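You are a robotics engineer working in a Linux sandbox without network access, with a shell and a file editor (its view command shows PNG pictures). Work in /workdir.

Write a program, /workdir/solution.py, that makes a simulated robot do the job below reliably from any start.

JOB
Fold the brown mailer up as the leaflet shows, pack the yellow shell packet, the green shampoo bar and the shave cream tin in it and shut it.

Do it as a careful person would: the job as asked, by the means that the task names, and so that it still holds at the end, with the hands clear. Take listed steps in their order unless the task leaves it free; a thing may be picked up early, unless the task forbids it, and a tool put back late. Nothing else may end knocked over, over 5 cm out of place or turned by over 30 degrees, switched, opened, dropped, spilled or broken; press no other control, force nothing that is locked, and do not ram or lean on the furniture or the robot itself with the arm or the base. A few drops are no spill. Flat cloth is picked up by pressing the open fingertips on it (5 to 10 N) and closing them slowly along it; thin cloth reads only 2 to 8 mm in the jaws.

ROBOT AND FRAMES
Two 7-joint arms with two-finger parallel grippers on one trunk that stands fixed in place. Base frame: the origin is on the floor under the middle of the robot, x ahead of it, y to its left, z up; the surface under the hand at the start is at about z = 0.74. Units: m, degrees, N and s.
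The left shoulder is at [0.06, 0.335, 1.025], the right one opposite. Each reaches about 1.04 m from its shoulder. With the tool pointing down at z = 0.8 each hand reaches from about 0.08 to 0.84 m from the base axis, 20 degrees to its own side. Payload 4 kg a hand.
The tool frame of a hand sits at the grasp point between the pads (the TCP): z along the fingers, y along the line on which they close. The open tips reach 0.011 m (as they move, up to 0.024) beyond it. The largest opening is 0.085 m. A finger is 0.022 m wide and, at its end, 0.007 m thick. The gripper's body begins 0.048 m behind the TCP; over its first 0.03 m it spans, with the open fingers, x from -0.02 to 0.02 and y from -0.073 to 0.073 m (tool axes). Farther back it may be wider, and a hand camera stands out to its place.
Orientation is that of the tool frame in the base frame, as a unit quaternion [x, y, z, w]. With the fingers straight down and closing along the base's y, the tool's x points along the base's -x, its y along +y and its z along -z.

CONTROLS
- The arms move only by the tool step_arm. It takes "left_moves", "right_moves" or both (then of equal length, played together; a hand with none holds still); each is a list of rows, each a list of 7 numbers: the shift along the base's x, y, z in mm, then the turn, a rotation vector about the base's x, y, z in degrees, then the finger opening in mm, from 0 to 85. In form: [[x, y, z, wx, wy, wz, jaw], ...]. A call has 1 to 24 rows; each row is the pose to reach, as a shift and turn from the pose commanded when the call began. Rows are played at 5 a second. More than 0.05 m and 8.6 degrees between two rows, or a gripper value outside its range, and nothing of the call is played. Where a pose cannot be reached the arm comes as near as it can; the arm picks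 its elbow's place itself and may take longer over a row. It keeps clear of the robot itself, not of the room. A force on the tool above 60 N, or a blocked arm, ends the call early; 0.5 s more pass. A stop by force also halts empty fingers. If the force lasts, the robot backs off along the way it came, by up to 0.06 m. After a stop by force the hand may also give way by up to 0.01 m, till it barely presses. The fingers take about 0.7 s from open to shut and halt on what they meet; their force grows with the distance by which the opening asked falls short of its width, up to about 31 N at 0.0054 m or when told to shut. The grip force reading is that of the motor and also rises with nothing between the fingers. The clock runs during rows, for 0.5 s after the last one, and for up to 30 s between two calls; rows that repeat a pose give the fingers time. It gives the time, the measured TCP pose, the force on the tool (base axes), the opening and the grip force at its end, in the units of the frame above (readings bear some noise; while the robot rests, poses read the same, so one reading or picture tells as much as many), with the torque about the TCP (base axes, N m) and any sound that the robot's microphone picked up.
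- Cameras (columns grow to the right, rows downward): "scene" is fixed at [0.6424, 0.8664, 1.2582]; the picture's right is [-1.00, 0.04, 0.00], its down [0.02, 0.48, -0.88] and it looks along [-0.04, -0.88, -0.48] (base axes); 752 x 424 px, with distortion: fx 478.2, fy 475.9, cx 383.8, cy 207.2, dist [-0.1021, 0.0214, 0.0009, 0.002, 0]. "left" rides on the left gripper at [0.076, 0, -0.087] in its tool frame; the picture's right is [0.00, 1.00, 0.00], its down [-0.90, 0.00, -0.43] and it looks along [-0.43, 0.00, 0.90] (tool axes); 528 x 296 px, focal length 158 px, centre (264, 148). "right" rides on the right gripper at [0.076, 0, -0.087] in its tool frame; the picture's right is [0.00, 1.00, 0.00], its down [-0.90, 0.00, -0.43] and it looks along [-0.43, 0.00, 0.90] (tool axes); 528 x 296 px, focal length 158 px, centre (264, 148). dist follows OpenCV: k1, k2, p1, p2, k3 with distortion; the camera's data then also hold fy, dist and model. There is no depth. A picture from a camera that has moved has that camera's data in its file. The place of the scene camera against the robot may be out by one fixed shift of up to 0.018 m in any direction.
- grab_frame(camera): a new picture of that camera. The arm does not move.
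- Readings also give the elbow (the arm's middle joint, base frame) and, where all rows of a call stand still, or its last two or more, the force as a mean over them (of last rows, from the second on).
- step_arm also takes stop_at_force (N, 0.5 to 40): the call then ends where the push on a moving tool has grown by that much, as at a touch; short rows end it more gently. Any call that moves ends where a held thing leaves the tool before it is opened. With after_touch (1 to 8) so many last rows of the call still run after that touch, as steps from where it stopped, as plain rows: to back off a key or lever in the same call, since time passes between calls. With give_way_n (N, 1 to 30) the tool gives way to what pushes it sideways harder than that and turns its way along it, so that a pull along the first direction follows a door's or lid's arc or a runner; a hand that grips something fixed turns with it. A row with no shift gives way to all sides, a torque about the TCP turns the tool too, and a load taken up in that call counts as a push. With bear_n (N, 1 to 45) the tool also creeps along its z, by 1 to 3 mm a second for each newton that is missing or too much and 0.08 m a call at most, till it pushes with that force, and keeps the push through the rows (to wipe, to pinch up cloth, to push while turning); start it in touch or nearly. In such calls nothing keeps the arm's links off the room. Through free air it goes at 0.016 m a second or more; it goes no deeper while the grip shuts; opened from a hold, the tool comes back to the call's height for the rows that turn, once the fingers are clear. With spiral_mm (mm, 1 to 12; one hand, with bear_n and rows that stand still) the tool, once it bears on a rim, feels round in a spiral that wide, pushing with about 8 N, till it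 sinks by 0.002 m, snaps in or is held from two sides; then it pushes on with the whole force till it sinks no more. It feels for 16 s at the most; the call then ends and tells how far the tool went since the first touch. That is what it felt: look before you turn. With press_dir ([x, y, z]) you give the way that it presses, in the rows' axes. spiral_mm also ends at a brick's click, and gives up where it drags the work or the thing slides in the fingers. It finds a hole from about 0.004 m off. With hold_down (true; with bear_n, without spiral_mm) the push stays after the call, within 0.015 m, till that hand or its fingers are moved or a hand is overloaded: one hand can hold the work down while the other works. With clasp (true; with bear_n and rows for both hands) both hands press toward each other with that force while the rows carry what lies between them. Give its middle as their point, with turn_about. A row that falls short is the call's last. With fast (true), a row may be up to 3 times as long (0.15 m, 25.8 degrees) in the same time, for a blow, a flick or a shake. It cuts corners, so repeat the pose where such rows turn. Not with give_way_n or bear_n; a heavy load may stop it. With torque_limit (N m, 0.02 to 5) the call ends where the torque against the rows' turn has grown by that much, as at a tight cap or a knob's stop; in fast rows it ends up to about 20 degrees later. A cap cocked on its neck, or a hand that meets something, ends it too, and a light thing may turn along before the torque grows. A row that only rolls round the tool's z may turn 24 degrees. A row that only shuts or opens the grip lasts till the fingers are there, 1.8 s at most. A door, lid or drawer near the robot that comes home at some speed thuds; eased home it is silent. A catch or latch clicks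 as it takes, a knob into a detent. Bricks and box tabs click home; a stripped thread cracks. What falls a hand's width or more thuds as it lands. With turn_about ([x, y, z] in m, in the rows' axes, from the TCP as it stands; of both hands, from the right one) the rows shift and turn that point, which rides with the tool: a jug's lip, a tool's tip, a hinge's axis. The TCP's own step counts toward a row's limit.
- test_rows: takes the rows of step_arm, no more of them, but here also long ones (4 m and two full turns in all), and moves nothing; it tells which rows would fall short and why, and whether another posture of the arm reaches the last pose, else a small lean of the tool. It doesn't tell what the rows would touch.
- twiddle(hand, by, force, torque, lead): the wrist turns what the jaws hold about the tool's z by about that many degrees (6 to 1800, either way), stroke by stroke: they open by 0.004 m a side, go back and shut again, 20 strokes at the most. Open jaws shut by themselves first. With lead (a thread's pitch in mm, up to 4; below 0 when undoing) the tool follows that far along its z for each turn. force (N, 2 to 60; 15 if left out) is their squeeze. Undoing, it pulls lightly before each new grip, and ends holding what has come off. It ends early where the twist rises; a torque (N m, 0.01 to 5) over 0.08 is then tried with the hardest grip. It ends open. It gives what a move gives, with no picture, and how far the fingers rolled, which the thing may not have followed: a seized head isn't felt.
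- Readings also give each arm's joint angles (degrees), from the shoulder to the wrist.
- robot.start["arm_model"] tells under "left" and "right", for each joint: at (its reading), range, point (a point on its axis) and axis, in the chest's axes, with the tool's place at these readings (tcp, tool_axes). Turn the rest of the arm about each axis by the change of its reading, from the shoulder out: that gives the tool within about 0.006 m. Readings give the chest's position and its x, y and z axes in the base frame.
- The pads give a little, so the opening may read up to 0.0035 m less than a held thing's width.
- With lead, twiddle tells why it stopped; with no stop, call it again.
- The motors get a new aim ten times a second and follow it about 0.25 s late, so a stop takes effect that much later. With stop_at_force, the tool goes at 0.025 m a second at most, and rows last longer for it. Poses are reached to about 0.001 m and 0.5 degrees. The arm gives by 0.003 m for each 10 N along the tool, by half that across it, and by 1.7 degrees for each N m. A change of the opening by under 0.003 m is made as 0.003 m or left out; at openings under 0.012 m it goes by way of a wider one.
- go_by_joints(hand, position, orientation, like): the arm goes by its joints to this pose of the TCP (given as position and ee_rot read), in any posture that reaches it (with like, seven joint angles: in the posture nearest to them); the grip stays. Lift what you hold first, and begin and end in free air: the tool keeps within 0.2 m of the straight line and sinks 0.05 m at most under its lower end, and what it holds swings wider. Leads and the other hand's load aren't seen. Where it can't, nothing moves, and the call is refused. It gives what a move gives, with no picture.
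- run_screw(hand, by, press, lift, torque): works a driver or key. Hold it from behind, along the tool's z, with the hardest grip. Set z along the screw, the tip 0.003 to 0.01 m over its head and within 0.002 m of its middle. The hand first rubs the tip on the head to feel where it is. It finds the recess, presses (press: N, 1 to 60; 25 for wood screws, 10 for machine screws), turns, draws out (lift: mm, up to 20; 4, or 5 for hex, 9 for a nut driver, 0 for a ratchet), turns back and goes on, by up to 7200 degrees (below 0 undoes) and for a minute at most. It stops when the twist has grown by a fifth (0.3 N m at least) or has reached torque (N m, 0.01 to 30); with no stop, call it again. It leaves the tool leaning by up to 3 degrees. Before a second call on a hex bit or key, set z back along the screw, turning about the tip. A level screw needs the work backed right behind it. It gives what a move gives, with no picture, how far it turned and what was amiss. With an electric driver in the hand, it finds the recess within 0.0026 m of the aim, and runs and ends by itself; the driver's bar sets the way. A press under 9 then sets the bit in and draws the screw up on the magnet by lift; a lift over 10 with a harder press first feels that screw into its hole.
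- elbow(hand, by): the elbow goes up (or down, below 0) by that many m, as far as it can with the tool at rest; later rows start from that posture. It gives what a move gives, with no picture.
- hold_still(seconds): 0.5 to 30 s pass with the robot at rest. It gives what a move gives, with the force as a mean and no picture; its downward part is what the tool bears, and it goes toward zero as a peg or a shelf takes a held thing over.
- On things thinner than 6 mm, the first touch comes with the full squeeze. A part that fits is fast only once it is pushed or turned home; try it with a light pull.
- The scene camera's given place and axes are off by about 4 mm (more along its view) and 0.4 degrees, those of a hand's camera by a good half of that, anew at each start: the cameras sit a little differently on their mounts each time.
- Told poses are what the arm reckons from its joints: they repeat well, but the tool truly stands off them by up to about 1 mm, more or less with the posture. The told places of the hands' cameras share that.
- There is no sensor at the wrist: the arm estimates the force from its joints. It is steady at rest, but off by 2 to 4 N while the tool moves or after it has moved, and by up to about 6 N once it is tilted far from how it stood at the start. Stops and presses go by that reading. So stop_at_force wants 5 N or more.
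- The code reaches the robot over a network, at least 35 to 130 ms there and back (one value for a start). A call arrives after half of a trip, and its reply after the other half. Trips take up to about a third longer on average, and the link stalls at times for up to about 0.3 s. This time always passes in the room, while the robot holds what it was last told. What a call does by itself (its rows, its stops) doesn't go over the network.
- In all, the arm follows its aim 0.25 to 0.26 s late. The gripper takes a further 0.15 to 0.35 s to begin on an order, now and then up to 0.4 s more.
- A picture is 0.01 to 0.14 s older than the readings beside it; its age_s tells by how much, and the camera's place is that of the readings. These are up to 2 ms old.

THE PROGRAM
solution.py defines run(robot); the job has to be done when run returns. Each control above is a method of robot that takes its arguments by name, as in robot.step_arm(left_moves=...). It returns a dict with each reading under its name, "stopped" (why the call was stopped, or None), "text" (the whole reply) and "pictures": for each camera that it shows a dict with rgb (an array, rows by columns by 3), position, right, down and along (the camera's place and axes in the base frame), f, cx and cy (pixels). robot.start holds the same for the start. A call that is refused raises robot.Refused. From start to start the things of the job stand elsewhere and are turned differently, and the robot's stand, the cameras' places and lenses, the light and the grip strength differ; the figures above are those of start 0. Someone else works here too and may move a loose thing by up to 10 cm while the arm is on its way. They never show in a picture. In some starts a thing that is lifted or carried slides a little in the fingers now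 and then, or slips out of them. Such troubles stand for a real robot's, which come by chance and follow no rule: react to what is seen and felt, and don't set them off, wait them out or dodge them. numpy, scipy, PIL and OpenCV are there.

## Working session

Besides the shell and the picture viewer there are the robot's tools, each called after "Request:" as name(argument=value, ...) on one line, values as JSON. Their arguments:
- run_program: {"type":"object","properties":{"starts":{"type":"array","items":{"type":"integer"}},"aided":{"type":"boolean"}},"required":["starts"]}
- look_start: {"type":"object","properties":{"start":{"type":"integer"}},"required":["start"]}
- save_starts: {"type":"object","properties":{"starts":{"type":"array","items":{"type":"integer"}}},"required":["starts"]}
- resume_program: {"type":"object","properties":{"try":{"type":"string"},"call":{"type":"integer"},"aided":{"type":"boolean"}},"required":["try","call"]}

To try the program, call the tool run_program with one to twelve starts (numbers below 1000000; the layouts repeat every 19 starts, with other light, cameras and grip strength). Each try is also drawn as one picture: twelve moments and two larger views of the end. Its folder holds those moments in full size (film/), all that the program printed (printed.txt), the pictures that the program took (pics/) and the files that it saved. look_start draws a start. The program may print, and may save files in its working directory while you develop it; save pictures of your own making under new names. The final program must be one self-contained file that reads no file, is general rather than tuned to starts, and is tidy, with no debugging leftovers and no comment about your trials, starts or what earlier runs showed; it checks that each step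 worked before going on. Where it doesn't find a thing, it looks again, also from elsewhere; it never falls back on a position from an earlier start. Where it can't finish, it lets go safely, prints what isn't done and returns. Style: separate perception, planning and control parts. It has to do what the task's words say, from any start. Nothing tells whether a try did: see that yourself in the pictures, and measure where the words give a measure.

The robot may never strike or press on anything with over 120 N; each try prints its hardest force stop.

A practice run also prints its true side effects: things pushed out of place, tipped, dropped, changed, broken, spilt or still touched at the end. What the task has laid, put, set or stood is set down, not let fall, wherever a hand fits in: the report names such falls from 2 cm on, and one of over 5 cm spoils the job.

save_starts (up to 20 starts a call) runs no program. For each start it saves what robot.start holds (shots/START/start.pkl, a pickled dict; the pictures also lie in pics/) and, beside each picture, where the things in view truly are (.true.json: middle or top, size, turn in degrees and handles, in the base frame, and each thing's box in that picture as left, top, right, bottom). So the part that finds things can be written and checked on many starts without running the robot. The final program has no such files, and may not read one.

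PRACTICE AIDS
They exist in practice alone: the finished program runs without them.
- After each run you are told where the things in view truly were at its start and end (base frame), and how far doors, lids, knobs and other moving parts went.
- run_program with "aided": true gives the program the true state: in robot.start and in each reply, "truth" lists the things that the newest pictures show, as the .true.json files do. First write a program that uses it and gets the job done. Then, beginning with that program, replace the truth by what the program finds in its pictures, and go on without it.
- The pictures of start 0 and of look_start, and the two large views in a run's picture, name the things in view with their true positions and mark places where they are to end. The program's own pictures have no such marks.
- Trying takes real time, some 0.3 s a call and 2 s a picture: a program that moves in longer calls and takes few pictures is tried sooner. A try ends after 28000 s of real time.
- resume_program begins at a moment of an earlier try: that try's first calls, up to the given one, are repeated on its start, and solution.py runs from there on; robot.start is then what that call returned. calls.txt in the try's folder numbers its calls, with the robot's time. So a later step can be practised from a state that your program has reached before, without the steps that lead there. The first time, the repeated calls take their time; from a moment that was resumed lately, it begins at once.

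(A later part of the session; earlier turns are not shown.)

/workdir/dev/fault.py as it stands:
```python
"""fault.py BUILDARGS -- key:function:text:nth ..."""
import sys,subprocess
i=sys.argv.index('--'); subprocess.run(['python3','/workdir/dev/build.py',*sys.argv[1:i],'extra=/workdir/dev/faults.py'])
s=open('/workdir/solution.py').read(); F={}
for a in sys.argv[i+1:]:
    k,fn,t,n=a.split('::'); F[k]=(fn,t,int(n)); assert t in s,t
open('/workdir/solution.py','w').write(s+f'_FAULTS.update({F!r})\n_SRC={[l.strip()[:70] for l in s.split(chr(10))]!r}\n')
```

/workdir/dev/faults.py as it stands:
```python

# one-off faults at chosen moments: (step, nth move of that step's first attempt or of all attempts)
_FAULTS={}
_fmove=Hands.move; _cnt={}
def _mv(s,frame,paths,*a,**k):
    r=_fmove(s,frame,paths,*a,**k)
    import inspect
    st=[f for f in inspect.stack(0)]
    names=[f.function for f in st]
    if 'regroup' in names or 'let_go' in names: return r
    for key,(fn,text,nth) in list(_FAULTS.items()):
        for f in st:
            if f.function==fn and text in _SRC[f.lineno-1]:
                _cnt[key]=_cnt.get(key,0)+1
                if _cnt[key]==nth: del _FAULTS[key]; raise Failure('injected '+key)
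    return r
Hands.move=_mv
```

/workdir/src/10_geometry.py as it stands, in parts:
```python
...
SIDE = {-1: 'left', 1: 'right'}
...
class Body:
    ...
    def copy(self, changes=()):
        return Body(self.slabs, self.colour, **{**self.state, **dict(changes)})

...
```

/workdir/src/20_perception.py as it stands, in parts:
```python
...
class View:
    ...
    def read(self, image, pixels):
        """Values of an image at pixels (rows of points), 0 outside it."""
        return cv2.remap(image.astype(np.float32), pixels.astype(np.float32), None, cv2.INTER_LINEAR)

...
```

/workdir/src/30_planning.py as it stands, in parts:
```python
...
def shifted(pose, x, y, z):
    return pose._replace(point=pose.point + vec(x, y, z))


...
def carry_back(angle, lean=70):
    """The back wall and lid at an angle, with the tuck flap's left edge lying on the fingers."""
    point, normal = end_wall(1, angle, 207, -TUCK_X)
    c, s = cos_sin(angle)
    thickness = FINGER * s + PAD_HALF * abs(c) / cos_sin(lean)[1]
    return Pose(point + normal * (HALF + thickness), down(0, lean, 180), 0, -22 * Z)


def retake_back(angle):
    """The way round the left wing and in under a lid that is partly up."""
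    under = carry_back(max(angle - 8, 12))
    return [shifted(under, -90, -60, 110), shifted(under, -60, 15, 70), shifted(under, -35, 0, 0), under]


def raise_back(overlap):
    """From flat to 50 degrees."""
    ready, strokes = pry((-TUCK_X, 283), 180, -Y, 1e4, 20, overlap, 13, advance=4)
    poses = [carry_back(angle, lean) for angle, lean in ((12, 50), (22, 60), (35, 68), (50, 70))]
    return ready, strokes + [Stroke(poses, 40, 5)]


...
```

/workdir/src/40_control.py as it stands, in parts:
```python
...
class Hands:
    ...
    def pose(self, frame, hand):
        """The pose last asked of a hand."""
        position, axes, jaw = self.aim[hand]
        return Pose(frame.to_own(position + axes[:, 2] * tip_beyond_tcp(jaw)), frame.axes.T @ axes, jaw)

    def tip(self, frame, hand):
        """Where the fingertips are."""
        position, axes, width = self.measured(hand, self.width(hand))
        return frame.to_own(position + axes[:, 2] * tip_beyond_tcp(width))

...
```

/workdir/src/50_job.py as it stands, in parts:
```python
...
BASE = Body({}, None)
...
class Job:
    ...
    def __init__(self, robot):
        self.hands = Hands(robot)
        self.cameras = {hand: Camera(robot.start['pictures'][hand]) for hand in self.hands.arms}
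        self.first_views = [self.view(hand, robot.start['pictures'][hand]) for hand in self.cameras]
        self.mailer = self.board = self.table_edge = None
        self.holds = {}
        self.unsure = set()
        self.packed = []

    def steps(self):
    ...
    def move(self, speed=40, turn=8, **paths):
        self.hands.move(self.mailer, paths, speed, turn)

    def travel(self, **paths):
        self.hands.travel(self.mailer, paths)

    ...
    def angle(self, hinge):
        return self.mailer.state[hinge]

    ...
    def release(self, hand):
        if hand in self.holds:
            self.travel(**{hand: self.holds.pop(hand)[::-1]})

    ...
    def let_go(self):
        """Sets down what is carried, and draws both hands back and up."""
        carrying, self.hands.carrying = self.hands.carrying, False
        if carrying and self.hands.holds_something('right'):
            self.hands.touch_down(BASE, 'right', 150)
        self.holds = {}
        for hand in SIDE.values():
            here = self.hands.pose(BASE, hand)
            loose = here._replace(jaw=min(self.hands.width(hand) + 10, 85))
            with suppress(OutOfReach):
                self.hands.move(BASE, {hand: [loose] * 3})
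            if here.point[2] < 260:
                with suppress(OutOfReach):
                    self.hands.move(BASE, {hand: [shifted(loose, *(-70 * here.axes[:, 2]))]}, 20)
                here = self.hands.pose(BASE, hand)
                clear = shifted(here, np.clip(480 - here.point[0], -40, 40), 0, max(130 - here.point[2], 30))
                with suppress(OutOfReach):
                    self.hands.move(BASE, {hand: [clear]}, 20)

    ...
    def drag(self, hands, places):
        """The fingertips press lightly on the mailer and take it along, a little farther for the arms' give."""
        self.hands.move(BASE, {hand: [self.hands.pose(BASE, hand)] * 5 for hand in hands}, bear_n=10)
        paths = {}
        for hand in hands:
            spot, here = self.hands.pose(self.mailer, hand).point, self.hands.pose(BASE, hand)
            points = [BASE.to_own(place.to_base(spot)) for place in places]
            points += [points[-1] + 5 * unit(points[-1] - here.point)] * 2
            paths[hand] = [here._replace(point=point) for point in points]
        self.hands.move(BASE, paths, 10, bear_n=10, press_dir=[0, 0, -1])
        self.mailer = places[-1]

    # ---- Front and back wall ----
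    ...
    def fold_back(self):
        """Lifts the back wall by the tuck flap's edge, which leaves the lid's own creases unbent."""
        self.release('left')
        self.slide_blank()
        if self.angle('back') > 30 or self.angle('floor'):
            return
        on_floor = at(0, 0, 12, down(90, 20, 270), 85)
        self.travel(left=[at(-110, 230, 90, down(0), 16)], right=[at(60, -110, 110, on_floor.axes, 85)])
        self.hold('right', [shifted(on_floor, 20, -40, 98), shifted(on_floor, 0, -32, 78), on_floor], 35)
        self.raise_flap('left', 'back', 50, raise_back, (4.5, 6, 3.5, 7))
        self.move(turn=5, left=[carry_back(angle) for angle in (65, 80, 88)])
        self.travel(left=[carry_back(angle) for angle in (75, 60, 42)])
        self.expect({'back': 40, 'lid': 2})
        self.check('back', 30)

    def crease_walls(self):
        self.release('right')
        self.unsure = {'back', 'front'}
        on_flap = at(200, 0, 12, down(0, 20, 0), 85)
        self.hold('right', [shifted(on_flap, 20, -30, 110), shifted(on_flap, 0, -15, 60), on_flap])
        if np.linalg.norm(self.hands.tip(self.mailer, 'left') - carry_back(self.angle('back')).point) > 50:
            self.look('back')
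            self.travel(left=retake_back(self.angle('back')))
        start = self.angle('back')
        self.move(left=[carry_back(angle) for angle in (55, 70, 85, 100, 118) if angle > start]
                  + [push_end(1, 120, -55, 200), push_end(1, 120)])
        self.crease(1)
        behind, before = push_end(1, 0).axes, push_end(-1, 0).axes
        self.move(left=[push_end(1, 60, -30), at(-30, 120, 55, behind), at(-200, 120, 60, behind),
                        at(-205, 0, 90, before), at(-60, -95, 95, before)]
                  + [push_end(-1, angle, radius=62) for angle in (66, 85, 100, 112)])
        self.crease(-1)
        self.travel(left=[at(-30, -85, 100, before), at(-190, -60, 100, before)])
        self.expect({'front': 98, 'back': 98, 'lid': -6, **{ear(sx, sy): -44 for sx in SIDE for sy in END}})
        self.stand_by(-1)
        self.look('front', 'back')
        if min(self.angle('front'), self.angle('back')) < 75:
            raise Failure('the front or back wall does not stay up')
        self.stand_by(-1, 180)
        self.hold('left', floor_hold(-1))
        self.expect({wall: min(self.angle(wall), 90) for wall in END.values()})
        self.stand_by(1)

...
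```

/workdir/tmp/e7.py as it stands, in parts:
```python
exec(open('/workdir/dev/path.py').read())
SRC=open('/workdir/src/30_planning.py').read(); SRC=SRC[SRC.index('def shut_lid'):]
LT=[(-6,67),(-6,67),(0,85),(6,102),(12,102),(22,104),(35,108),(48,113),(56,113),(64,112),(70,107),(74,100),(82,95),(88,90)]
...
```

Request:
run_program(starts=[1075,1032], aided=true)

```text
start 1075: the program ran to its end; ended at 285 s after 184 calls; force stops 0; side effects: none; picture: runs/063_start1075/film.png
truly, at the start (base frame, m): brown mailer middle [0.428, 0.174, 0.741], turned -109.0 degrees; yellow shell packet middle [0.557, -0.282, 0.756], turned -144.0 degrees; brown mailer inside top [0.432, 0.173, 0.743], turned -109.0 degrees; green shampoo bar middle [0.509, -0.218, 0.756], turned -144.0 degrees; shave cream tin middle [0.462, -0.154, 0.756], turned -144.0 degrees; brown mailer back wall middle [0.517, 0.143, 0.741], turned to -0.0 degrees (shut 90.0, open 0.0); brown goods board middle [0.509, -0.218, 0.744], turned -144.0 degrees; brown mailer lid middle [0.605, 0.113, 0.741], turned to -0.0 degrees (shut 90.0, open 0.0); brown mailer left back ear middle [0.556, 0.259, 0.741], turned to 0.0 degrees (shut 90.0, open 0.0); brown mailer right back ear middle [0.476, 0.029, 0.741], turned to 0.0 degrees (shut 90.0, open 0.0); brown mailer left lid wing middle [0.642, 0.22, 0.741], turned to 0.0 degrees (shut 90.0, open 0.0); brown mailer right lid wing middle [0.568, 0.006, 0.741], turned to 0.0 degrees (shut 90.0, open 0.0); brown mailer left outer wall middle [0.472, 0.301, 0.741], turned to -0.0 degrees (shut 90.0, open 0.0); brown mailer right outer wall middle [0.384, 0.048, 0.741], turned to -0.0 degrees (shut 90.0, open 0.0); brown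 mailer tuck flap middle [0.689, 0.084, 0.741], turned to -0.0 degrees (shut 90.0, open 0.0); brown mailer left wall top middle [0.485, 0.338, 0.741], turned to 0.0 degrees (shut 90.0, open 0.0)
truly, at the end (base frame, m): brown mailer middle [0.443, 0.202, 0.742], turned -93.0 degrees; yellow shell packet middle [0.557, -0.282, 0.756], turned -144.0 degrees; brown mailer inside top [0.447, 0.201, 0.743], turned -93.0 degrees; green shampoo bar middle [0.509, -0.218, 0.756], turned -144.0 degrees; shave cream tin middle [0.462, -0.154, 0.756], turned -144.0 degrees; brown mailer left lid wing middle [0.618, 0.306, 0.807], turned to 0.0 degrees (shut 90.0, open 0.0); brown mailer right inner wall middle [0.431, -0.009, 0.742], turned to 0.1 degrees (shut 90.0, open 0.0); brown mailer right wall top middle [0.433, 0.029, 0.742], turned to -0.1 degrees (shut 90.0, open 0.0); brown mailer right back ear middle [0.524, 0.076, 0.759], turned to 0.1 degrees (shut 90.0, open 0.0); brown mailer right outer wall middle [0.435, 0.068, 0.742], turned to 0.0 degrees (shut 90.0, open 0.0); brown mailer tuck flap middle [0.688, 0.188, 0.853], turned to 0.5 degrees (shut 90.0, open 0.0); brown mailer right front ear middle [0.369, 0.085, 0.775], turned to -12.7 degrees (shut 90.0, open 0.0); brown mailer right lid wing middle [0.606, 0.079, 0.807], turned to 0.0 degrees (shut 90.0, open 0.0); brown mailer lid middle [0.612, 0.193, 0.807], turned to 0.0 degrees (shut 90.0, open 0.0); brown mailer left back ear middle [0.537, 0.318, 0.759], turned to 0.0 degrees (shut 90.0, open 0.0); brown goods board middle [0.509, -0.218, 0.744], turned -144.0 degrees
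truly, parts that move: brown mailer back wall turns from 90 (shut) to 0 (open) degrees: -0 at the start, -0 to 81.5 on the way, 31.1 at the end; brown mailer lid turns from 90 (shut) to 0 (open) degrees: -0 at the start, -0 to 11.2 on the way, 0 at the end; brown mailer left back ear turns from 90 (shut) to 0 (open) degrees: 0 at the start, 0 to 0.1 on the way, 0 at the end; brown mailer right back ear turns from 90 (shut) to 0 (open) degrees: 0 at the start, 0 to 0.1 on the way, 0.1 at the end; brown mailer left lid wing turns from 90 (shut) to 0 (open) degrees: 0 at the start, 0 to 0 on the way, 0 at the end; brown mailer right lid wing turns from 90 (shut) to 0 (open) degrees: 0 at the start, 0 to 0 on the way, 0 at the end; brown mailer left outer wall turns from 90 (shut) to 0 (open) degrees: -0 at the start, -0 to -0 on the way, 0 at the end; brown mailer right outer wall turns from 90 (shut) to 0 (open) degrees: -0 at the start, -0 to 0.5 on the way, 0 at the end
Trying to fold the back wall up: injected back.
Trying to crease both walls: a pose is out of reach.
Trying to crease both walls: a pose is out of reach.
Trying to crease both walls: a pose is out of reach.
Trying to crease both walls: a pose is out of reach.
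Not done: crease both walls; fold the right ears in; fold the left ears in; set the front and back wall upright; roll the right wall over; roll the left wall over; pack the yellow shell packet; pack the green shampoo bar; pack the shave cream tin; fold the tuck flap in; fold the left wing in; fold the right wing in; shut the lid.

start 1032: the program ran to its end; ended at 581 s after 332 calls; force stops 0; side effects: none; picture: runs/063_start1032/film.png
truly, at the start (base frame, m): brown mailer middle [0.436, 0.177, 0.741], turned -111.0 degrees; yellow shell packet middle [0.576, -0.319, 0.756], turned 154.0 degrees; brown mailer inside top [0.44, 0.176, 0.743], turned -111.0 degrees; green shampoo bar middle [0.611, -0.247, 0.756], turned 154.0 degrees; shave cream tin middle [0.646, -0.175, 0.756], turned 154.0 degrees; brown mailer back wall middle [0.524, 0.143, 0.741], turned to -0.0 degrees (shut 90.0, open 0.0); brown mailer left back ear middle [0.567, 0.256, 0.741], turned to 0.0 degrees (shut 90.0, open 0.0); brown mailer left outer wall middle [0.485, 0.302, 0.741], turned to -0.0 degrees (shut 90.0, open 0.0); brown mailer lid middle [0.61, 0.109, 0.741], turned to -0.0 degrees (shut 90.0, open 0.0); brown mailer left wall top middle [0.499, 0.338, 0.741], turned to 0.0 degrees (shut 90.0, open 0.0); brown mailer left lid wing middle [0.652, 0.215, 0.741], turned to 0.0 degrees (shut 90.0, open 0.0); brown mailer front wall middle [0.348, 0.212, 0.741], turned to 0.0 degrees (shut 90.0, open 0.0); brown mailer right back ear middle [0.478, 0.03, 0.741], turned to 0.0 degrees (shut 90.0, open 0.0); brown mailer left front ear middle [0.393, 0.325, 0.741], turned to -0.0 degrees (shut 90.0, open 0.0); brown mailer left inner wall middle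 [0.513, 0.374, 0.741], turned to 0.0 degrees (shut 90.0, open 0.0); brown mailer right outer wall middle [0.387, 0.053, 0.741], turned to -0.0 degrees (shut 90.0, open 0.0)
truly, at the end (base frame, m): brown mailer middle [0.359, 0.229, 0.8], turned -79.0 degrees; yellow shell packet middle [0.576, -0.319, 0.756], turned 154.0 degrees; green shampoo bar middle [0.611, -0.247, 0.756], turned 154.0 degrees; shave cream tin middle [0.646, -0.175, 0.756], turned 154.0 degrees; brown mailer right front ear middle [0.406, 0.139, 0.84], turned to 83.9 degrees (shut 90.0, open 0.0); brown mailer left front ear middle [0.368, 0.332, 0.841], turned to 80.8 degrees (shut 90.0, open 0.0); brown mailer right wall top middle [0.443, 0.103, 0.81], turned to 58.0 degrees (shut 90.0, open 0.0); brown mailer right inner wall middle [0.464, 0.135, 0.815], turned to 27.8 degrees (shut 90.0, open 0.0); brown mailer right outer wall middle [0.409, 0.117, 0.805], turned to 52.1 degrees (shut 90.0, open 0.0); brown mailer front wall middle [0.382, 0.234, 0.866], turned to 86.1 degrees (shut 90.0, open 0.0); brown mailer left wall top middle [0.326, 0.399, 0.8], turned to 1.2 degrees (shut 90.0, open 0.0); brown mailer left inner wall middle [0.321, 0.437, 0.8], turned to 1.2 degrees (shut 90.0, open 0.0); brown mailer left outer wall middle [0.333, 0.361, 0.8], turned to 0.9 degrees (shut 90.0, open 0.0); brown mailer right back ear middle [0.421, 0.143, 0.769], turned to 85.1 degrees (shut 90.0, open 0.0); brown mailer left back ear middle [0.383, 0.334, 0.769], turned to 84.5 degrees (shut 90.0, open 0.0); brown mailer left lid wing middle [0.473, 0.368, 0.744], turned to 1.3 degrees (shut 90.0, open 0.0)
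truly, parts that move: brown mailer back wall turns from 90 (shut) to 0 (open) degrees: -0 at the start, -0 to 162.2 on the way, 81.4 at the end; brown mailer left back ear turns from 90 (shut) to 0 (open) degrees: 0 at the start, -77.6 to 148 on the way, 84.5 at the end; brown mailer left outer wall turns from 90 (shut) to 0 (open) degrees: -0 at the start, -0 to 0.9 on the way, 0.9 at the end; brown mailer lid turns from 90 (shut) to 0 (open) degrees: -0 at the start, -15.8 to 10.9 on the way, -2.9 at the end; brown mailer left wall top turns from 90 (shut) to 0 (open) degrees: 0 at the start, -0.1 to 1.2 on the way, 1.2 at the end; brown mailer left lid wing turns from 90 (shut) to 0 (open) degrees: 0 at the start, -8.8 to 1.3 on the way, 1.3 at the end; brown mailer front wall turns from 90 (shut) to 0 (open) degrees: 0 at the start, 0 to 163.1 on the way, 86.1 at the end; brown mailer right back ear turns from 90 (shut) to 0 (open) degrees: 0 at the start, -77.6 to 150.3 on the way, 85.1 at the end
Trying to fold the back wall up: injected back.
Trying to fold the back wall up: the mailer cannot be made out.
Trying to roll the right wall over: injected roll.
Trying to roll the right wall over: the mailer cannot be made out.
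Trying to roll the right wall over: the mailer cannot be made out.
Trying to roll the right wall over: the mailer cannot be made out.
Not done: roll the right wall over; roll the left wall over; pack the yellow shell packet; pack the green shampoo bar; pack the shave cream tin; fold the tuck flap in; fold the left wing in; fold the right wing in; shut the lid.
```

```bash
cd /workdir; awk '/^FAIL inj/{f=1} f' runs/063_start1075/log.txt | head -42 | cut -c1-170; echo ------; awk '/^FAIL injected back/{f=1} /^== 5/{f=0} f' runs/063_start1032/log.txt | grep "^ L\|FAIL\|==" | cut -c1-150; awk '/^== 8/{f=1} f' runs/063_start1032/log.txt | head -40 | cut -c1-190
```

```text
FAIL injected back
#78 123s l:[-63 227 116] F[-1 1 3] w10 [4.6 1.1 0.5] 
#79 125s l:[-129 227 141] F[-1 2 4] w10 j4=8 j6=112 [4.7 1.3 0.4] B33
#80 126s l:[-126 187 171] F[-1 2 3] w10 [4.7 1.3 0.4] 
#81 127s r:[5 1 6] F[7 -1 34] w86 [4.7 1.3 0.4] 
#82 129s r:[10 -28 43] F[0 0 1] w85 [8.5 -9. 1.1] 
#83 130s r:[8 12 112] F[1 -1 -2] w85 [8.3 -9. 1.1] 
#84 133s l:[-241 -29 129] F[0 0 1] w85 [8.2 -9. 1.1] 
#85 136s l:[-240 -30 130] F[-1 0 1] w85 [8.2 -9. 1.1] 
#86 138s r:[247 -36 112] F[1 0 1] w85 [8.3 -9. 1.1] 
#87 140s r:[239 -30 130] F[2 0 0] w85 [8.3 -9. 1.1] 
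#88 142s l:[-200 -71 210] F[-1 0 1] w85 r:[201 -70 210] F[1 0 -2] w85 [8.3 -9. 1.1] 
 L15 ag0.97 n334 err [-0.8 0.9 0.] B50/31.7
 L16 ag0.95 n321 err [-1.2 0.5 -0.] B30/31.7
 L17 ag0.97 n344 err [-0.8 0.9 0.] B42/31.7
== 3 fold the back wall up (call 92, 189s real)
== 4 crease both walls (call 92, 189s real)
#93 148s r:[199 -15 72] F[2 -3 0] w85 [-0.7 1. -0.] 
 L18 ag0.81 n315 err [-0.3 0.9 -0.1]
#96 151s r:[200 0 12] F[1 -1 1] w85 [-0.3 0.9 -0.1] 
#97 153s r:[200 0 6] F[1 -1 2] w85 [-0.3 1.1 0.] 
#98 154s r:[200 1 6] F[6 -5 29] w86 [-0.3 1.3 0.1] 
#99 155s r:[200 0 6] F[1 -2 28] w86 [-0.3 1.3 0.1] 
 L19 ag0.96 n204 err [0.1 1.1 0.] B24/31.7
#102 ! left hand out of reach, approached as far as the arm can: row 13 (row 13: joint 4 at its end (1 is at the shoulder); short by 0.007 m and 0.0 degrees)
#102 159s l:[-134 246 122] F[-1 0 4] w0 j4=5 j6=112 [0.3 1. 0.] 
FAIL a pose is out of reach
#103 161s l:[-134 246 123] F[-2 1 4] w10 j4=3 j6=113 [0.3 1. 0.] 
#104 ! left hand out of reach, approached as far as the arm can: row 1 (row 1: joint 4 at its end (1 is at the shoulder); short by 0.015 m and 0.0 degrees)
#104 161s l:[-136 246 124] F[-1 1 3] w10 j4=1 j6=114 [0.3 1. 0.] 
#105 163s l:[-136 205 154] F[-2 1 4] w10 [0.3 1. 0.] 
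#106 elbow right
#107 166s r:[201 0 6] F[1 -1 30] w86 [0.3 1. 0.] 
#108 167s r:[228 -5 56] F[0 0 -2] w85 [4.7 -0.8 -0.3] 
#109 168s r:[226 36 123] F[2 0 -2] w85 [4.7 -0.8 -0.3] 
#110 171s l:[-241 -30 130] F[0 0 1] w85 [4.7 -1.2 -0.1] 
#111 174s l:[-240 -30 129] F[0 0 1] w85 [4.7 -1.2 -0.1] 
#112 176s r:[244 -34 122] F[1 0 0] w85 [4.7 -1.2 -0.1] 
#113 179s r:[240 -29 131] F[0 0 0] w85 [4.7 -1.2 -0.1] 
#114 181s l:[-201 -70 210] F[0 1 2] w85 r:[200 -70 210] F[2 0 1] w85 [4.7 -1.2 -0.1] 
 L20 ag0.98 n327 err [-0.4 0.8 0.1] B24/31.6
 L21 ag0.93 n285 err [-0.4 0.6 0.1] B30/31.6
------
FAIL injected back
 L15 ag0.49 n156 err [0.1 1.7 -0.3] F101/82.4 B58/30.5
 L16 ag0.96 n236 err [-0.4 7.3 -0.] B15/30.5
 L17 ag1.00 n246 err [-0.3 7.3 -0.] F91/82.4 B28/30.5
== 3 fold the back wall up (call 92, 183s real)
 L18 ag0.97 n446 err [-0.1 7.4 0.]
 L19 ag0.31 n176 err [0.7 -0.1 0.]
FAIL the mailer cannot be made out
 L20 ag0.98 n333 err [-0. -0.4 0.1] B28/29.4
 L21 ag0.54 n149 err [0.1 0.4 0.1] F92/82.4 B31/29.4
 L22 ag0.98 n341 err [-0.1 -0.4 0.] B28/29.4
== 3 fold the back wall up (call 116, 213s real)
 L23 ag0.90 n360 err [0.5 0. 0.1]
 L24 ag0.84 n139 err [0.9 -0.6 0.2]
 L25 ag0.89 n149 err [1. -0.6 0.4] B47/46.4
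 L26 ag0.86 n158 err [1.1 -0.5 0.4] B40/39.7
== 4 crease both walls (call 139, 255s real)
 L27 ag0.89 n335 err [0.4 -0.9 0.2]
 L28 ag0.88 n294 err [-0.9 -0.7 0.2] F99/97.5 B99/98.2
 L29 ag0.84 n138 err [0.4 -1.2 0.3]
== 8 roll the right wall over (call 251, 575s real)
#252 ! stopped in row 4 (right hand): the held thing left the tool;
#253 435s r:[146 -30 111] F[-1 0 -1] w14 [2.4 -3.1 -0.] 
#254 437s r:[240 -30 131] F[0 -2 -2] w14 [2.4 -3.1 -0.] 
#255 440s r:[240 -29 130] F[-2 -1 -1] w14 [2.4 -3.1 -0.] 
#256 442s l:[-240 -30 130] F[0 -1 0] w14 [2.4 -3.1 -0.] 
#257 446s l:[-240 -30 130] F[0 2 0] w14 [2.4 -3.1 -0.] 
#258 448s l:[-56 -24 97] F[0 1 0] w14 [2.2 -3.3 -0.1] 
 L38 ag0.94 n322 err [-1. -0.9 0.]
#261 453s l:[-46 -5 12] F[2 1 1] w14 [-1. -0.9 0.] 
#262 454s l:[-46 -4 4] F[-1 -1 1] w14 [-1. -1. -0.2] 
#263 456s l:[-46 -3 4] F[-1 -6 29] w16 [-1. -0.1 0.1] B88
#264 457s l:[-46 -4 3] F[2 1 30] w16 [-1. -0.1 0.1] 
#265 460s r:[264 -2 54] F[-1 -1 0] w14 [-0.8 -0.5 -0.1] 
 L39 ag0.89 n125 err [-0.2 -0.6 0.1]
#268 462s r:[264 -1 5] F[0 -3 -1] w14 [-0.2 -0.5 0.1] 
#269 463s r:[256 -1 1] F[6 -2 3] w14 [-0.2 -0.5 0.1] 
#270 467s r:[255 -2 5] F[8 -3 1] w14 [-1.3 -0.4 0.2] RI2 RT3
#271 469s r:[254 2 5] F[9 -2 3] w14 [-1.3 -0.4 0.2] 
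#273 elbow right
#274 476s r:[245 3 8] F[0 0 -2] w14 [-1.4 -1.2 -0.1] RO6
#275 478s r:[176 0 94] F[0 -4 -2] w0 [-1.1 -1.2 0.2] F86 RO49 RI7 RT8 RFE83
 L40 ag0.80 n187 err [0.4 -1.1 0.1] RO51/48.6
#278 480s r:[107 1 61] F[6 -3 -2] w0 [0.4 -1.1 0.1] RBE91 RO90 RI1 RT-0 RFE90
#280 elbow right
#281 ! stopped in row 3 (right hand): the held thing left the tool;
#282 487s r:[108 -8 97] F[-1 -1 -4] w0 j6=11 [-0.6 -1.1 0.1] RBE89 RO87 RT3
#283 490s r:[88 -7 72] F[2 -1 2] w27 j6=-31 [-0.6 -1.1 0.1] RO90 RI9 RT91
#284 492s r:[81 -8 29] F[0 -1 0] w38 j6=-52 [-0.6 -1.1 0.1] RI50 RT99
FAIL injected roll
#285 498s l:[-45 -4 2] F[1 2 25] w30 [-0.6 -1.1 0.1] 
#286 ! stopped in row 3 (left hand): the held thing left the tool; 
#287 500s l:[-53 -5 64] F[0 -1 1] w25 [0.4 -1.1 0.1] 
#288 502s l:[-53 5 130] F[-1 -1 1] w25 [0.4 -1.1 0.1] 
#289 504s r:[83 -9 27] F[-1 -1 -1] w48 j6=-51 [1.4 -1.1 0.1] RI46
#290 505s r:[83 -30 94] F[-1 -1 -2] w48 j6=-58 [10.7 -35.7 -0.9] B86 RO88 RI42 RT92
#291 506s r:[81 10 130] F[-1 -2 -2] w48 j6=-64 [6.7 -91.9 18.1] B81 RBE86 RO69 RI32 RT72 RFE86
#292 509s l:[-240 -29 130] F[0 0 0] w85 [-2.6 -109.3 16.1] RO58 RI28 RT63 RFE85
#293 512s l:[-240 -30 130] F[0 0 -2] w85 [-2.6 -109.3 16.1] 
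#294 514s r:[241 -30 130] F[-2 -1 -2] w85 j6=-60 [-1.8 -114.4 13.1] RO52 RT58
```

View /workdir/runs/063_start1032/film.png

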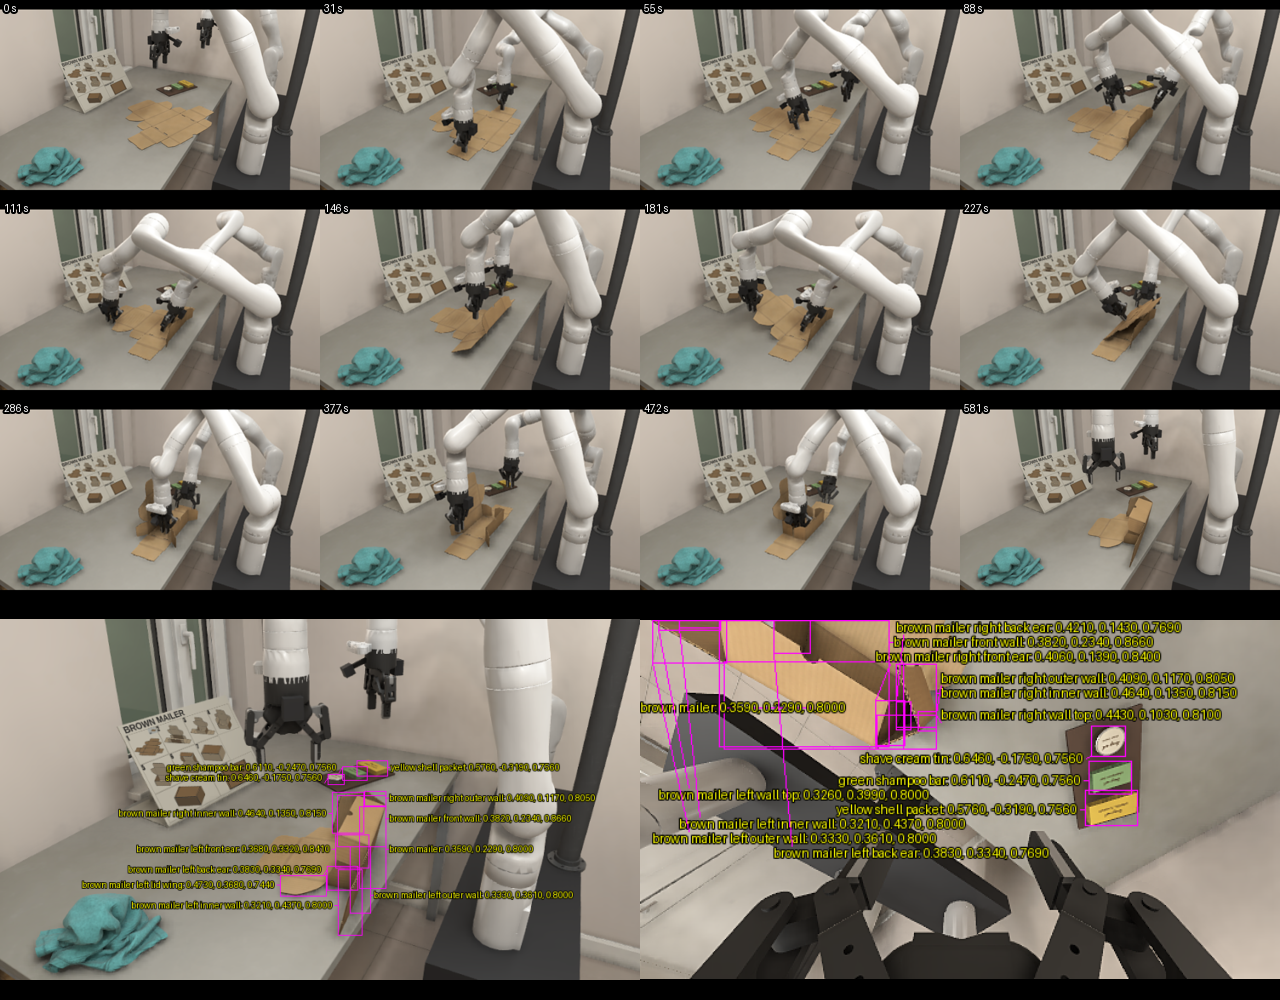

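```bash
cd /workdir; python3 - <<'E'
p='/workdir/src/30_planning.py'; s=open(p).read()
old=s[s.index('def retake_back('):s.index('def raise_back(')]
s=s.replace(old,''); open(p,'w').write(s)
p='/workdir/src/50_job.py'; s=open(p).read()
s=s.replace('''        if self.angle('back') > 30 or self.angle('floor'):
            return
''','')
old=s[s.index("        if np.linalg.norm(self.hands.tip(self.mailer, 'left') - carry_back(self.angle('back'))"):s.index("        self.move(left=[carry_back(angle) for angle in (55, 70")]
new='''        start = self.angle('back')
        if start > 70:
            self.travel(left=[shifted(carry_back(start), -30, 0, 0), shifted(carry_back(start - 6), -30, 0, 0),
                              carry_back(start - 6)])
'''
s=s.replace(old,new)
s=s.replace('''    def crease_walls(self):
        self.release('right')
''','''    def crease_walls(self):
        if not self.holds and self.angle('back') <= 70:
            self.fold_back()
        self.release('right')
''')
s=s.replace('''        self.mailer = places[-1]
''','''        self.mailer = places[-1].copy({'floor': 0})
''')
s=s.replace('''        """Sets down what is carried, and draws both hands back and up."""''','''        """Sets down what is carried, and draws both hands back and up, the one that holds the mailer last."""''')
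s=s.replace('''        self.holds = {}
        for hand in SIDE.values():
            here = self.hands.pose(BASE, hand)
''','''        holders, self.holds = self.holds, {}
        for hand in sorted(SIDE.values(), key=holders.__contains__):
            here = self.hands.pose(BASE, hand)
''')
open(p,'w').write(s)
E
python3 dev/fault.py -- "back::fold_back::(75, 60, 42)::1" "crease::crease_walls::self.crease(-1)::1" "roll::close_side::roll_down(sx)::1" "tuck::fold_tuck::turn=6, left::1" "wing::fold_wing::self.play(hand, strokes)::1" "shut::shut::self.play('right', strokes)::1" "shut2::shut::15, 12)::1"
```

```text
(no output)
```

Request:
run_program(starts=[1075,1032], aided=true)

```text
start 1075: the program ran to its end; ended at 426 s after 243 calls; force stops 1, the hardest at 60 N; side effects: none; picture: runs/064_start1075/film.png
truly, at the start (base frame, m): brown mailer middle [0.428, 0.174, 0.741], turned -109.0 degrees; yellow shell packet middle [0.557, -0.282, 0.756], turned -144.0 degrees; brown mailer inside top [0.432, 0.173, 0.743], turned -109.0 degrees; green shampoo bar middle [0.509, -0.218, 0.756], turned -144.0 degrees; shave cream tin middle [0.462, -0.154, 0.756], turned -144.0 degrees; brown mailer back wall middle [0.517, 0.143, 0.741], turned to -0.0 degrees (shut 90.0, open 0.0); brown goods board middle [0.509, -0.218, 0.744], turned -144.0 degrees; brown mailer lid middle [0.605, 0.113, 0.741], turned to -0.0 degrees (shut 90.0, open 0.0); brown mailer left back ear middle [0.556, 0.259, 0.741], turned to 0.0 degrees (shut 90.0, open 0.0); brown mailer right back ear middle [0.476, 0.029, 0.741], turned to 0.0 degrees (shut 90.0, open 0.0); brown mailer left lid wing middle [0.642, 0.22, 0.741], turned to 0.0 degrees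 (shut 90.0, open 0.0); brown mailer right lid wing middle [0.568, 0.006, 0.741], turned to 0.0 degrees (shut 90.0, open 0.0); brown mailer left outer wall middle [0.472, 0.301, 0.741], turned to -0.0 degrees (shut 90.0, open 0.0); brown mailer right outer wall middle [0.384, 0.048, 0.741], turned to -0.0 degrees (shut 90.0, open 0.0); brown mailer tuck flap middle [0.689, 0.084, 0.741], turned to -0.0 degrees (shut 90.0, open 0.0); brown mailer left wall top middle [0.485, 0.338, 0.741], turned to 0.0 degrees (shut 90.0, open 0.0)
truly, at the end (base frame, m): brown mailer middle [0.432, 0.201, 0.742], turned -98.0 degrees; yellow shell packet middle [0.557, -0.282, 0.756], turned -144.0 degrees; brown mailer inside top [0.436, 0.201, 0.743], turned -98.0 degrees; green shampoo bar middle [0.509, -0.218, 0.756], turned -144.0 degrees; shave cream tin middle [0.462, -0.154, 0.756], turned -144.0 degrees; brown mailer right lid wing middle [0.539, 0.072, 0.854], turned to 0.4 degrees (shut 90.0, open 0.0); brown mailer right inner wall middle [0.403, -0.008, 0.742], turned to 0.3 degrees (shut 90.0, open 0.0); brown mailer right wall top middle [0.408, 0.03, 0.742], turned to -0.0 degrees (shut 90.0, open 0.0); brown mailer right back ear middle [0.495, 0.07, 0.77], turned to -10.9 degrees (shut 90.0, open 0.0); brown mailer right outer wall middle [0.414, 0.069, 0.742], turned to -0.3 degrees (shut 90.0, open 0.0); brown mailer right front ear middle [0.344, 0.099, 0.778], turned to -45.2 degrees (shut 90.0, open 0.0); brown mailer left lid wing middle [0.571, 0.297, 0.853], turned to -1.5 degrees (shut 90.0, open 0.0); brown mailer lid middle [0.555, 0.184, 0.853], turned to -1.7 degrees (shut 90.0, open 0.0); brown goods board middle [0.509, -0.218, 0.744], turned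 -144.0 degrees; brown mailer back wall middle [0.508, 0.191, 0.773], turned to 60.4 degrees (shut 90.0, open 0.0); brown mailer left inner wall middle [0.462, 0.41, 0.742], turned to -0.0 degrees (shut 90.0, open 0.0)
truly, parts that move: brown mailer back wall turns from 90 (shut) to 0 (open) degrees: -0 at the start, -0 to 162.2 on the way, 60.4 at the end; brown mailer lid turns from 90 (shut) to 0 (open) degrees: -0 at the start, -12.9 to 10.6 on the way, -1.7 at the end; brown mailer left back ear turns from 90 (shut) to 0 (open) degrees: 0 at the start, -77.3 to 0.1 on the way, -8.8 at the end; brown mailer right back ear turns from 90 (shut) to 0 (open) degrees: 0 at the start, -77.3 to 0.1 on the way, -10.9 at the end; brown mailer left lid wing turns from 90 (shut) to 0 (open) degrees: 0 at the start, -9.5 to 0 on the way, -1.5 at the end; brown mailer right lid wing turns from 90 (shut) to 0 (open) degrees: 0 at the start, 0 to 1 on the way, 0.4 at the end; brown mailer left outer wall turns from 90 (shut) to 0 (open) degrees: -0 at the start, -0 to 0.7 on the way, 0.3 at the end; brown mailer right outer wall turns from 90 (shut) to 0 (open) degrees: -0 at the start, -5.1 to 0.6 on the way, -0.3 at the end
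Trying to fold the back wall up: injected back.
Trying to crease both walls: injected crease.
Trying to crease both walls: the arm was stopped (stopped in row 4 (left hand): the force on the tool passed its limit at 60 N (the readings are from after the stop); the commanded pose is now the measured one).
Trying to crease both walls: the front or back wall does not stay up.
Trying to crease both walls: the front or back wall does not stay up.
Not done: crease both walls; fold the right ears in; fold the left ears in; set the front and back wall upright; roll the right wall over; roll the left wall over; pack the yellow shell packet; pack the green shampoo bar; pack the shave cream tin; fold the tuck flap in; fold the left wing in; fold the right wing in; shut the lid.

start 1032: the program ran to its end; ended at 1164 s after 655 calls; force stops 0; side effects: none; picture: runs/064_start1032/film.png
truly, at the start (base frame, m): brown mailer middle [0.436, 0.177, 0.741], turned -111.0 degrees; yellow shell packet middle [0.576, -0.319, 0.756], turned 154.0 degrees; brown mailer inside top [0.44, 0.176, 0.743], turned -111.0 degrees; green shampoo bar middle [0.611, -0.247, 0.756], turned 154.0 degrees; shave cream tin middle [0.646, -0.175, 0.756], turned 154.0 degrees; brown mailer back wall middle [0.524, 0.143, 0.741], turned to -0.0 degrees (shut 90.0, open 0.0); brown mailer left back ear middle [0.567, 0.256, 0.741], turned to 0.0 degrees (shut 90.0, open 0.0); brown mailer left outer wall middle [0.485, 0.302, 0.741], turned to -0.0 degrees (shut 90.0, open 0.0); brown mailer lid middle [0.61, 0.109, 0.741], turned to -0.0 degrees (shut 90.0, open 0.0); brown mailer left wall top middle [0.499, 0.338, 0.741], turned to 0.0 degrees (shut 90.0, open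 0.0); brown mailer left lid wing middle [0.652, 0.215, 0.741], turned to 0.0 degrees (shut 90.0, open 0.0); brown mailer front wall middle [0.348, 0.212, 0.741], turned to 0.0 degrees (shut 90.0, open 0.0); brown mailer right back ear middle [0.478, 0.03, 0.741], turned to 0.0 degrees (shut 90.0, open 0.0); brown mailer left front ear middle [0.393, 0.325, 0.741], turned to -0.0 degrees (shut 90.0, open 0.0); brown mailer left inner wall middle [0.513, 0.374, 0.741], turned to 0.0 degrees (shut 90.0, open 0.0); brown mailer right outer wall middle [0.387, 0.053, 0.741], turned to -0.0 degrees (shut 90.0, open 0.0)
truly, at the end (base frame, m): brown mailer right wall top middle [0.472, 0.126, 0.812], turned to 93.4 degrees (shut 90.0, open 0.0); brown mailer right outer wall middle [0.471, 0.123, 0.777], turned to 89.6 degrees (shut 90.0, open 0.0); brown mailer right lid wing middle [0.474, 0.137, 0.784], turned to 97.2 degrees (shut 90.0, open 0.0); brown mailer right inner wall middle [0.472, 0.13, 0.777], turned to 86.1 degrees (shut 90.0, open 0.0); brown mailer left wall top middle [0.478, 0.316, 0.812], turned to 92.1 degrees (shut 90.0, open 0.0); brown mailer left outer wall middle [0.478, 0.32, 0.777], turned to 89.6 degrees (shut 90.0, open 0.0); brown mailer left lid wing middle [0.479, 0.305, 0.784], turned to 97.1 degrees (shut 90.0, open 0.0); brown mailer lid middle [0.475, 0.221, 0.81], turned to 91.5 degrees (shut 90.0, open 0.0); brown mailer front wall middle [0.415, 0.223, 0.777], turned to 89.6 degrees (shut 90.0, open 0.0); brown mailer tuck flap middle [0.418, 0.223, 0.776], turned to 88.1 degrees (shut 90.0, open 0.0); brown mailer back wall middle [0.533, 0.219, 0.777], turned to 90.8 degrees (shut 90.0, open 0.0); teal t-shirt middle [0.711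, 0.693, 0.772], its own corners (two of the hem, then the upper outer ends) [[0.715, 0.614, 0.741], [0.707, 0.686, 0.741], [0.809, 0.742, 0.741], [0.634, 0.638, 0.741]], the middle of its top edge [0.734, 0.777, 0.745], 20% lying open; brown goods board middle [0.611, -0.247, 0.744], turned 154.0 degrees
truly, parts that move: brown mailer back wall turns from 90 (shut) to 0 (open) degrees: -0 at the start, -0 to 162.5 on the way, 90.8 at the end; brown mailer left back ear turns from 90 (shut) to 0 (open) degrees: 0 at the start, -78.7 to 147.5 on the way, 89.5 at the end; brown mailer left outer wall turns from 90 (shut) to 0 (open) degrees: -0 at the start, -0 to 90.3 on the way, 89.6 at the end; brown mailer lid turns from 90 (shut) to 0 (open) degrees: -0 at the start, -13.5 to 91.5 on the way, 91.5 at the end; brown mailer left wall top turns from 90 (shut) to 0 (open) degrees: 0 at the start, -0.5 to 99.6 on the way, 92.1 at the end; brown mailer left lid wing turns from 90 (shut) to 0 (open) degrees: 0 at the start, -14 to 167.4 on the way, 97.1 at the end; brown mailer front wall turns from 90 (shut) to 0 (open) degrees: 0 at the start, 0 to 162.9 on the way, 89.6 at the end; brown mailer right back ear turns from 90 (shut) to 0 (open) degrees: 0 at the start, -78.7 to 148.8 on the way, 89.5 at the end
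Trying to fold the back wall up: injected back.
Trying to crease both walls: injected crease.
Trying to roll the right wall over: injected roll.
Trying to fold the tuck flap in: injected tuck.
Trying to fold the left wing in: injected wing.
Trying to shut the lid: injected shut.
Trying to shut the lid: injected shut2.
The mailer is folded, packed and shut.
```

```bash
cd /workdir; awk '/^FAIL injected crease/{f=1} f' runs/064_start1075/log.txt | awk '/^ L/{g=1} g' | head -34 | cut -c1-150; echo ...;  awk '/^FAIL the arm/{f=1} f' runs/064_start1075/log.txt | grep "^ L\|FAIL" | cut -c1-130; echo; awk '/^FAIL injected crease/{f=1} /^== 5/{f=0} f' runs/064_start1032/log.txt | awk '/^ L/{g=1} g' | head -18 | cut -c1-150
```

```text
 L23 ag0.86 n288 err [-0.7 0.9 -0.1] B105/94.1 LID15/0.4 LBE0/-41.5 RBE0/-41.5
 L24 ag0.71 n218 err [-0.4 0.7 -0.1] B30/94.1 LBE0/-41.5 RBE0/-41.5
 L25 ag0.87 n297 err [-0.4 1.2 -0.1] F88/85.3 B53/94.1 LID15/0.4 LBE0/-41.5 RBE0/-41.5
== 4 crease both walls (call 149, 347s real)
#150 247s l:[-133 0 119] F[-1 0 2] w0 r:[133 0 120] F[2 0 1] w0 [-0.4 1.2 -0.1] 
 L26 ag0.45 n215 err [-0.7 1.1 -0.2] B59/94.1 LID15/0.4 LBE0/-41.5 RBE0/-41.5
#153 ! stopped in row 4 (left hand): the force on the tool passed its limit at 60 N (the readings are from after the stop); the commanded pose is now 
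#153 249s l:[-134 1 27] F[-1 0 2] w0 r:[132 2 28] F[2 -1 1] w0 [-0.7 0.9 0.1] 
FAIL the arm was stopped (stopped in row 4 (left hand): the force on the tool passed its limit at 60 N (the readings are from after the stop); the com
#154 250s l:[-134 1 28] F[-1 -1 1] w10 [-0.7 0.9 0.1] 
#155 252s l:[-133 1 98] F[0 0 1] w10 [-0.7 0.9 0.1] 
#156 253s l:[-135 41 131] F[-1 0 2] w10 [-5. 6.6 -4.6] 
#157 254s r:[132 1 29] F[1 0 0] w10 [-5. 6.6 -4.6] 
#158 256s r:[133 0 100] F[0 -1 -2] w10 [-5. 6.6 -4.6] 
#159 257s r:[131 41 130] F[2 -1 -1] w10 [-4.8 6.7 -4.2] 
#160 259s l:[-240 -30 130] F[-1 0 1] w85 [-4.8 6.7 -4.2] 
#161 260s l:[-240 -30 130] F[0 -1 2] w85 [-4.8 6.7 -4.2] 
#162 262s r:[240 -31 131] F[1 2 -1] w85 [-4.8 6.7 -4.2] 
#163 263s r:[240 -30 130] F[2 -1 -2] w85 [-4.8 6.7 -4.2] 
#164 265s l:[-200 -71 210] F[0 0 1] w85 r:[200 -70 210] F[2 0 1] w85 [-4.8 6.7 -4.2] 
 L27 ag0.94 n266 err [-0. 1. 0.1] B102/92.8 LID14/0.2 LBE0/-41.5 RBE0/-41.5
 L28 ag0.53 n155 err [0.7 2.6 -0.7] B30/92.8 LBE0/-41.5 RBE0/-41.5
 L29 ag0.94 n276 err [0.1 0.8 -0.] F87/85.3 B102/92.8 LID13/0.2 LBE0/-41.5 RBE0/-41.5
== 4 crease both walls (call 168, 368s real)
#169 271s r:[201 -16 72] F[1 -1 -2] w85 [0.2 0.8 -0.] B90
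 L30 ag0.91 n270 err [0.1 1. -0.1] B107/90.3 LID13/0.2 LBE0/-41.5 RBE0/-41.5
#172 275s r:[199 1 13] F[1 1 0] w85 j6=14 [0.1 1. -0.1] 
#173 276s r:[200 1 6] F[0 0 1] w85 j6=14 [0.3 1. -0.1] 
#174 277s r:[200 1 6] F[5 -4 29] w86 j6=14 [0.3 1.3 -0.3] 
#175 278s r:[200 0 6] F[1 1 28] w86 j6=13 [0.3 1.3 -0.3] 
#176 282s l:[-62 36 202] F[-1 1 2] w0 [0.5 1. -0.1] 
#177 286s l:[-1 36 57] F[1 -1 3] w0 [0.3 2. 0.2] B54 LID-3 LBE-28 RBE-21 RO-5 RI3 RT2
#178 288s l:[-1 13 40] F[0 0 3] w0 [0.3 2. 0.2] B60
#179 292s l:[-1 2 7] F[-1 5 29] w0 [0.3 1.6 -0.3] B57 LID-1 LBE-8 RBE-8 RO0 RI0 RT-0
...
FAIL the arm was stopped (stopped in row 4 (left hand): the force on the tool passed its limit at 60 N (the readings are from afte
 L27 ag0.94 n266 err [-0. 1. 0.1] B102/92.8 LID14/0.2 LBE0/-41.5 RBE0/-41.5
 L28 ag0.53 n155 err [0.7 2.6 -0.7] B30/92.8 LBE0/-41.5 RBE0/-41.5
 L29 ag0.94 n276 err [0.1 0.8 -0.] F87/85.3 B102/92.8 LID13/0.2 LBE0/-41.5 RBE0/-41.5
 L30 ag0.91 n270 err [0.1 1. -0.1] B107/90.3 LID13/0.2 LBE0/-41.5 RBE0/-41.5
 L31 ag0.71 n200 err [-0.8 1. -0.] F97/97.1 B60/62.6 LBE-44/-9.7 RBE-44/-9.8
FAIL the front or back wall does not stay up
 L32 ag0.83 n301 err [-0.1 1.6 0.] B101/62.7 LBE-44/-11.2 RBE-44/-13.0
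 L33 ag0.65 n189 err [4.8 2.4 0.] B36/62.7 LBE-44/-11.2 RBE-45/-13.0
 L34 ag0.82 n299 err [-0.4 1.7 0.1] F98/97.0 B100/62.7 LBE-44/-11.2 RBE-44/-13.0
 L35 ag0.82 n271 err [0.2 1.6 -0.1] B103/62.7 LBE-44/-11.2 RBE-44/-13.0
 L36 ag0.66 n187 err [-1.2 0.9 -0.1] F98/97.9 B61/60.4 LBE-46/-8.8 RBE-44/-8.8
FAIL the front or back wall does not stay up

 L23 ag0.90 n307 err [-0.1 -0.3 0.2] B94/94.4 LBE0/-42.5 RBE0/-42.5
 L24 ag0.88 n282 err [0.1 -0.4 0.1] B42/94.4 LBE0/-42.5 RBE0/-42.5
 L25 ag0.87 n300 err [-0.1 -0.2 0.2] F87/85.2 B94/94.4 LBE0/-42.5 RBE0/-42.5
== 4 crease both walls (call 148, 339s real)
#149 246s r:[200 -15 71] F[0 0 0] w85 [-0.2 -0.3 0.2] 
 L26 ag0.84 n275 err [0. -0.5 0.1] LBE0/-42.5 RBE0/-42.5
#152 250s r:[200 0 12] F[-1 -2 0] w85 [0. -0.5 0.1] 
#153 251s r:[200 0 7] F[-1 -2 0] w85 [0. -0.5 0.1] 
#154 252s r:[200 0 7] F[4 -8 28] w86 [0. -0.5 0.1] 
#155 253s r:[200 0 7] F[0 -2 30] w86 [0. -0.5 0.1] 
#156 257s l:[-62 85 200] F[-4 0 3] w0 [0. -0.5 0.1] 
#157 261s l:[0 37 58] F[-1 -2 1] w0 [0. -0.5 0.1] B118
#158 263s l:[0 13 40] F[-1 1 3] w0 [0. -0.5 0.1] B145
#159 267s l:[0 6 23] F[-2 1 29] w0 [0. -0.5 0.1] B162 LBE-78 LID-13 F67 RBE-78
#160 271s l:[0 6 23] F[-2 1 29] w0 [0. -0.5 0.1] 
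#161 275s l:[0 6 23] F[-2 1 30] w0 [0. -0.5 0.1] 
#162 277s l:[-1 81 53] F[-2 -1 0] w0 [0. -0.5 0.1] B101 LBE-45 LID0 RBE-45 RFE-10
#163 283s l:[-21 -52 58] F[-2 -2 0] w0 [0.1 -0.4 0.1] F108 LFE-10
```

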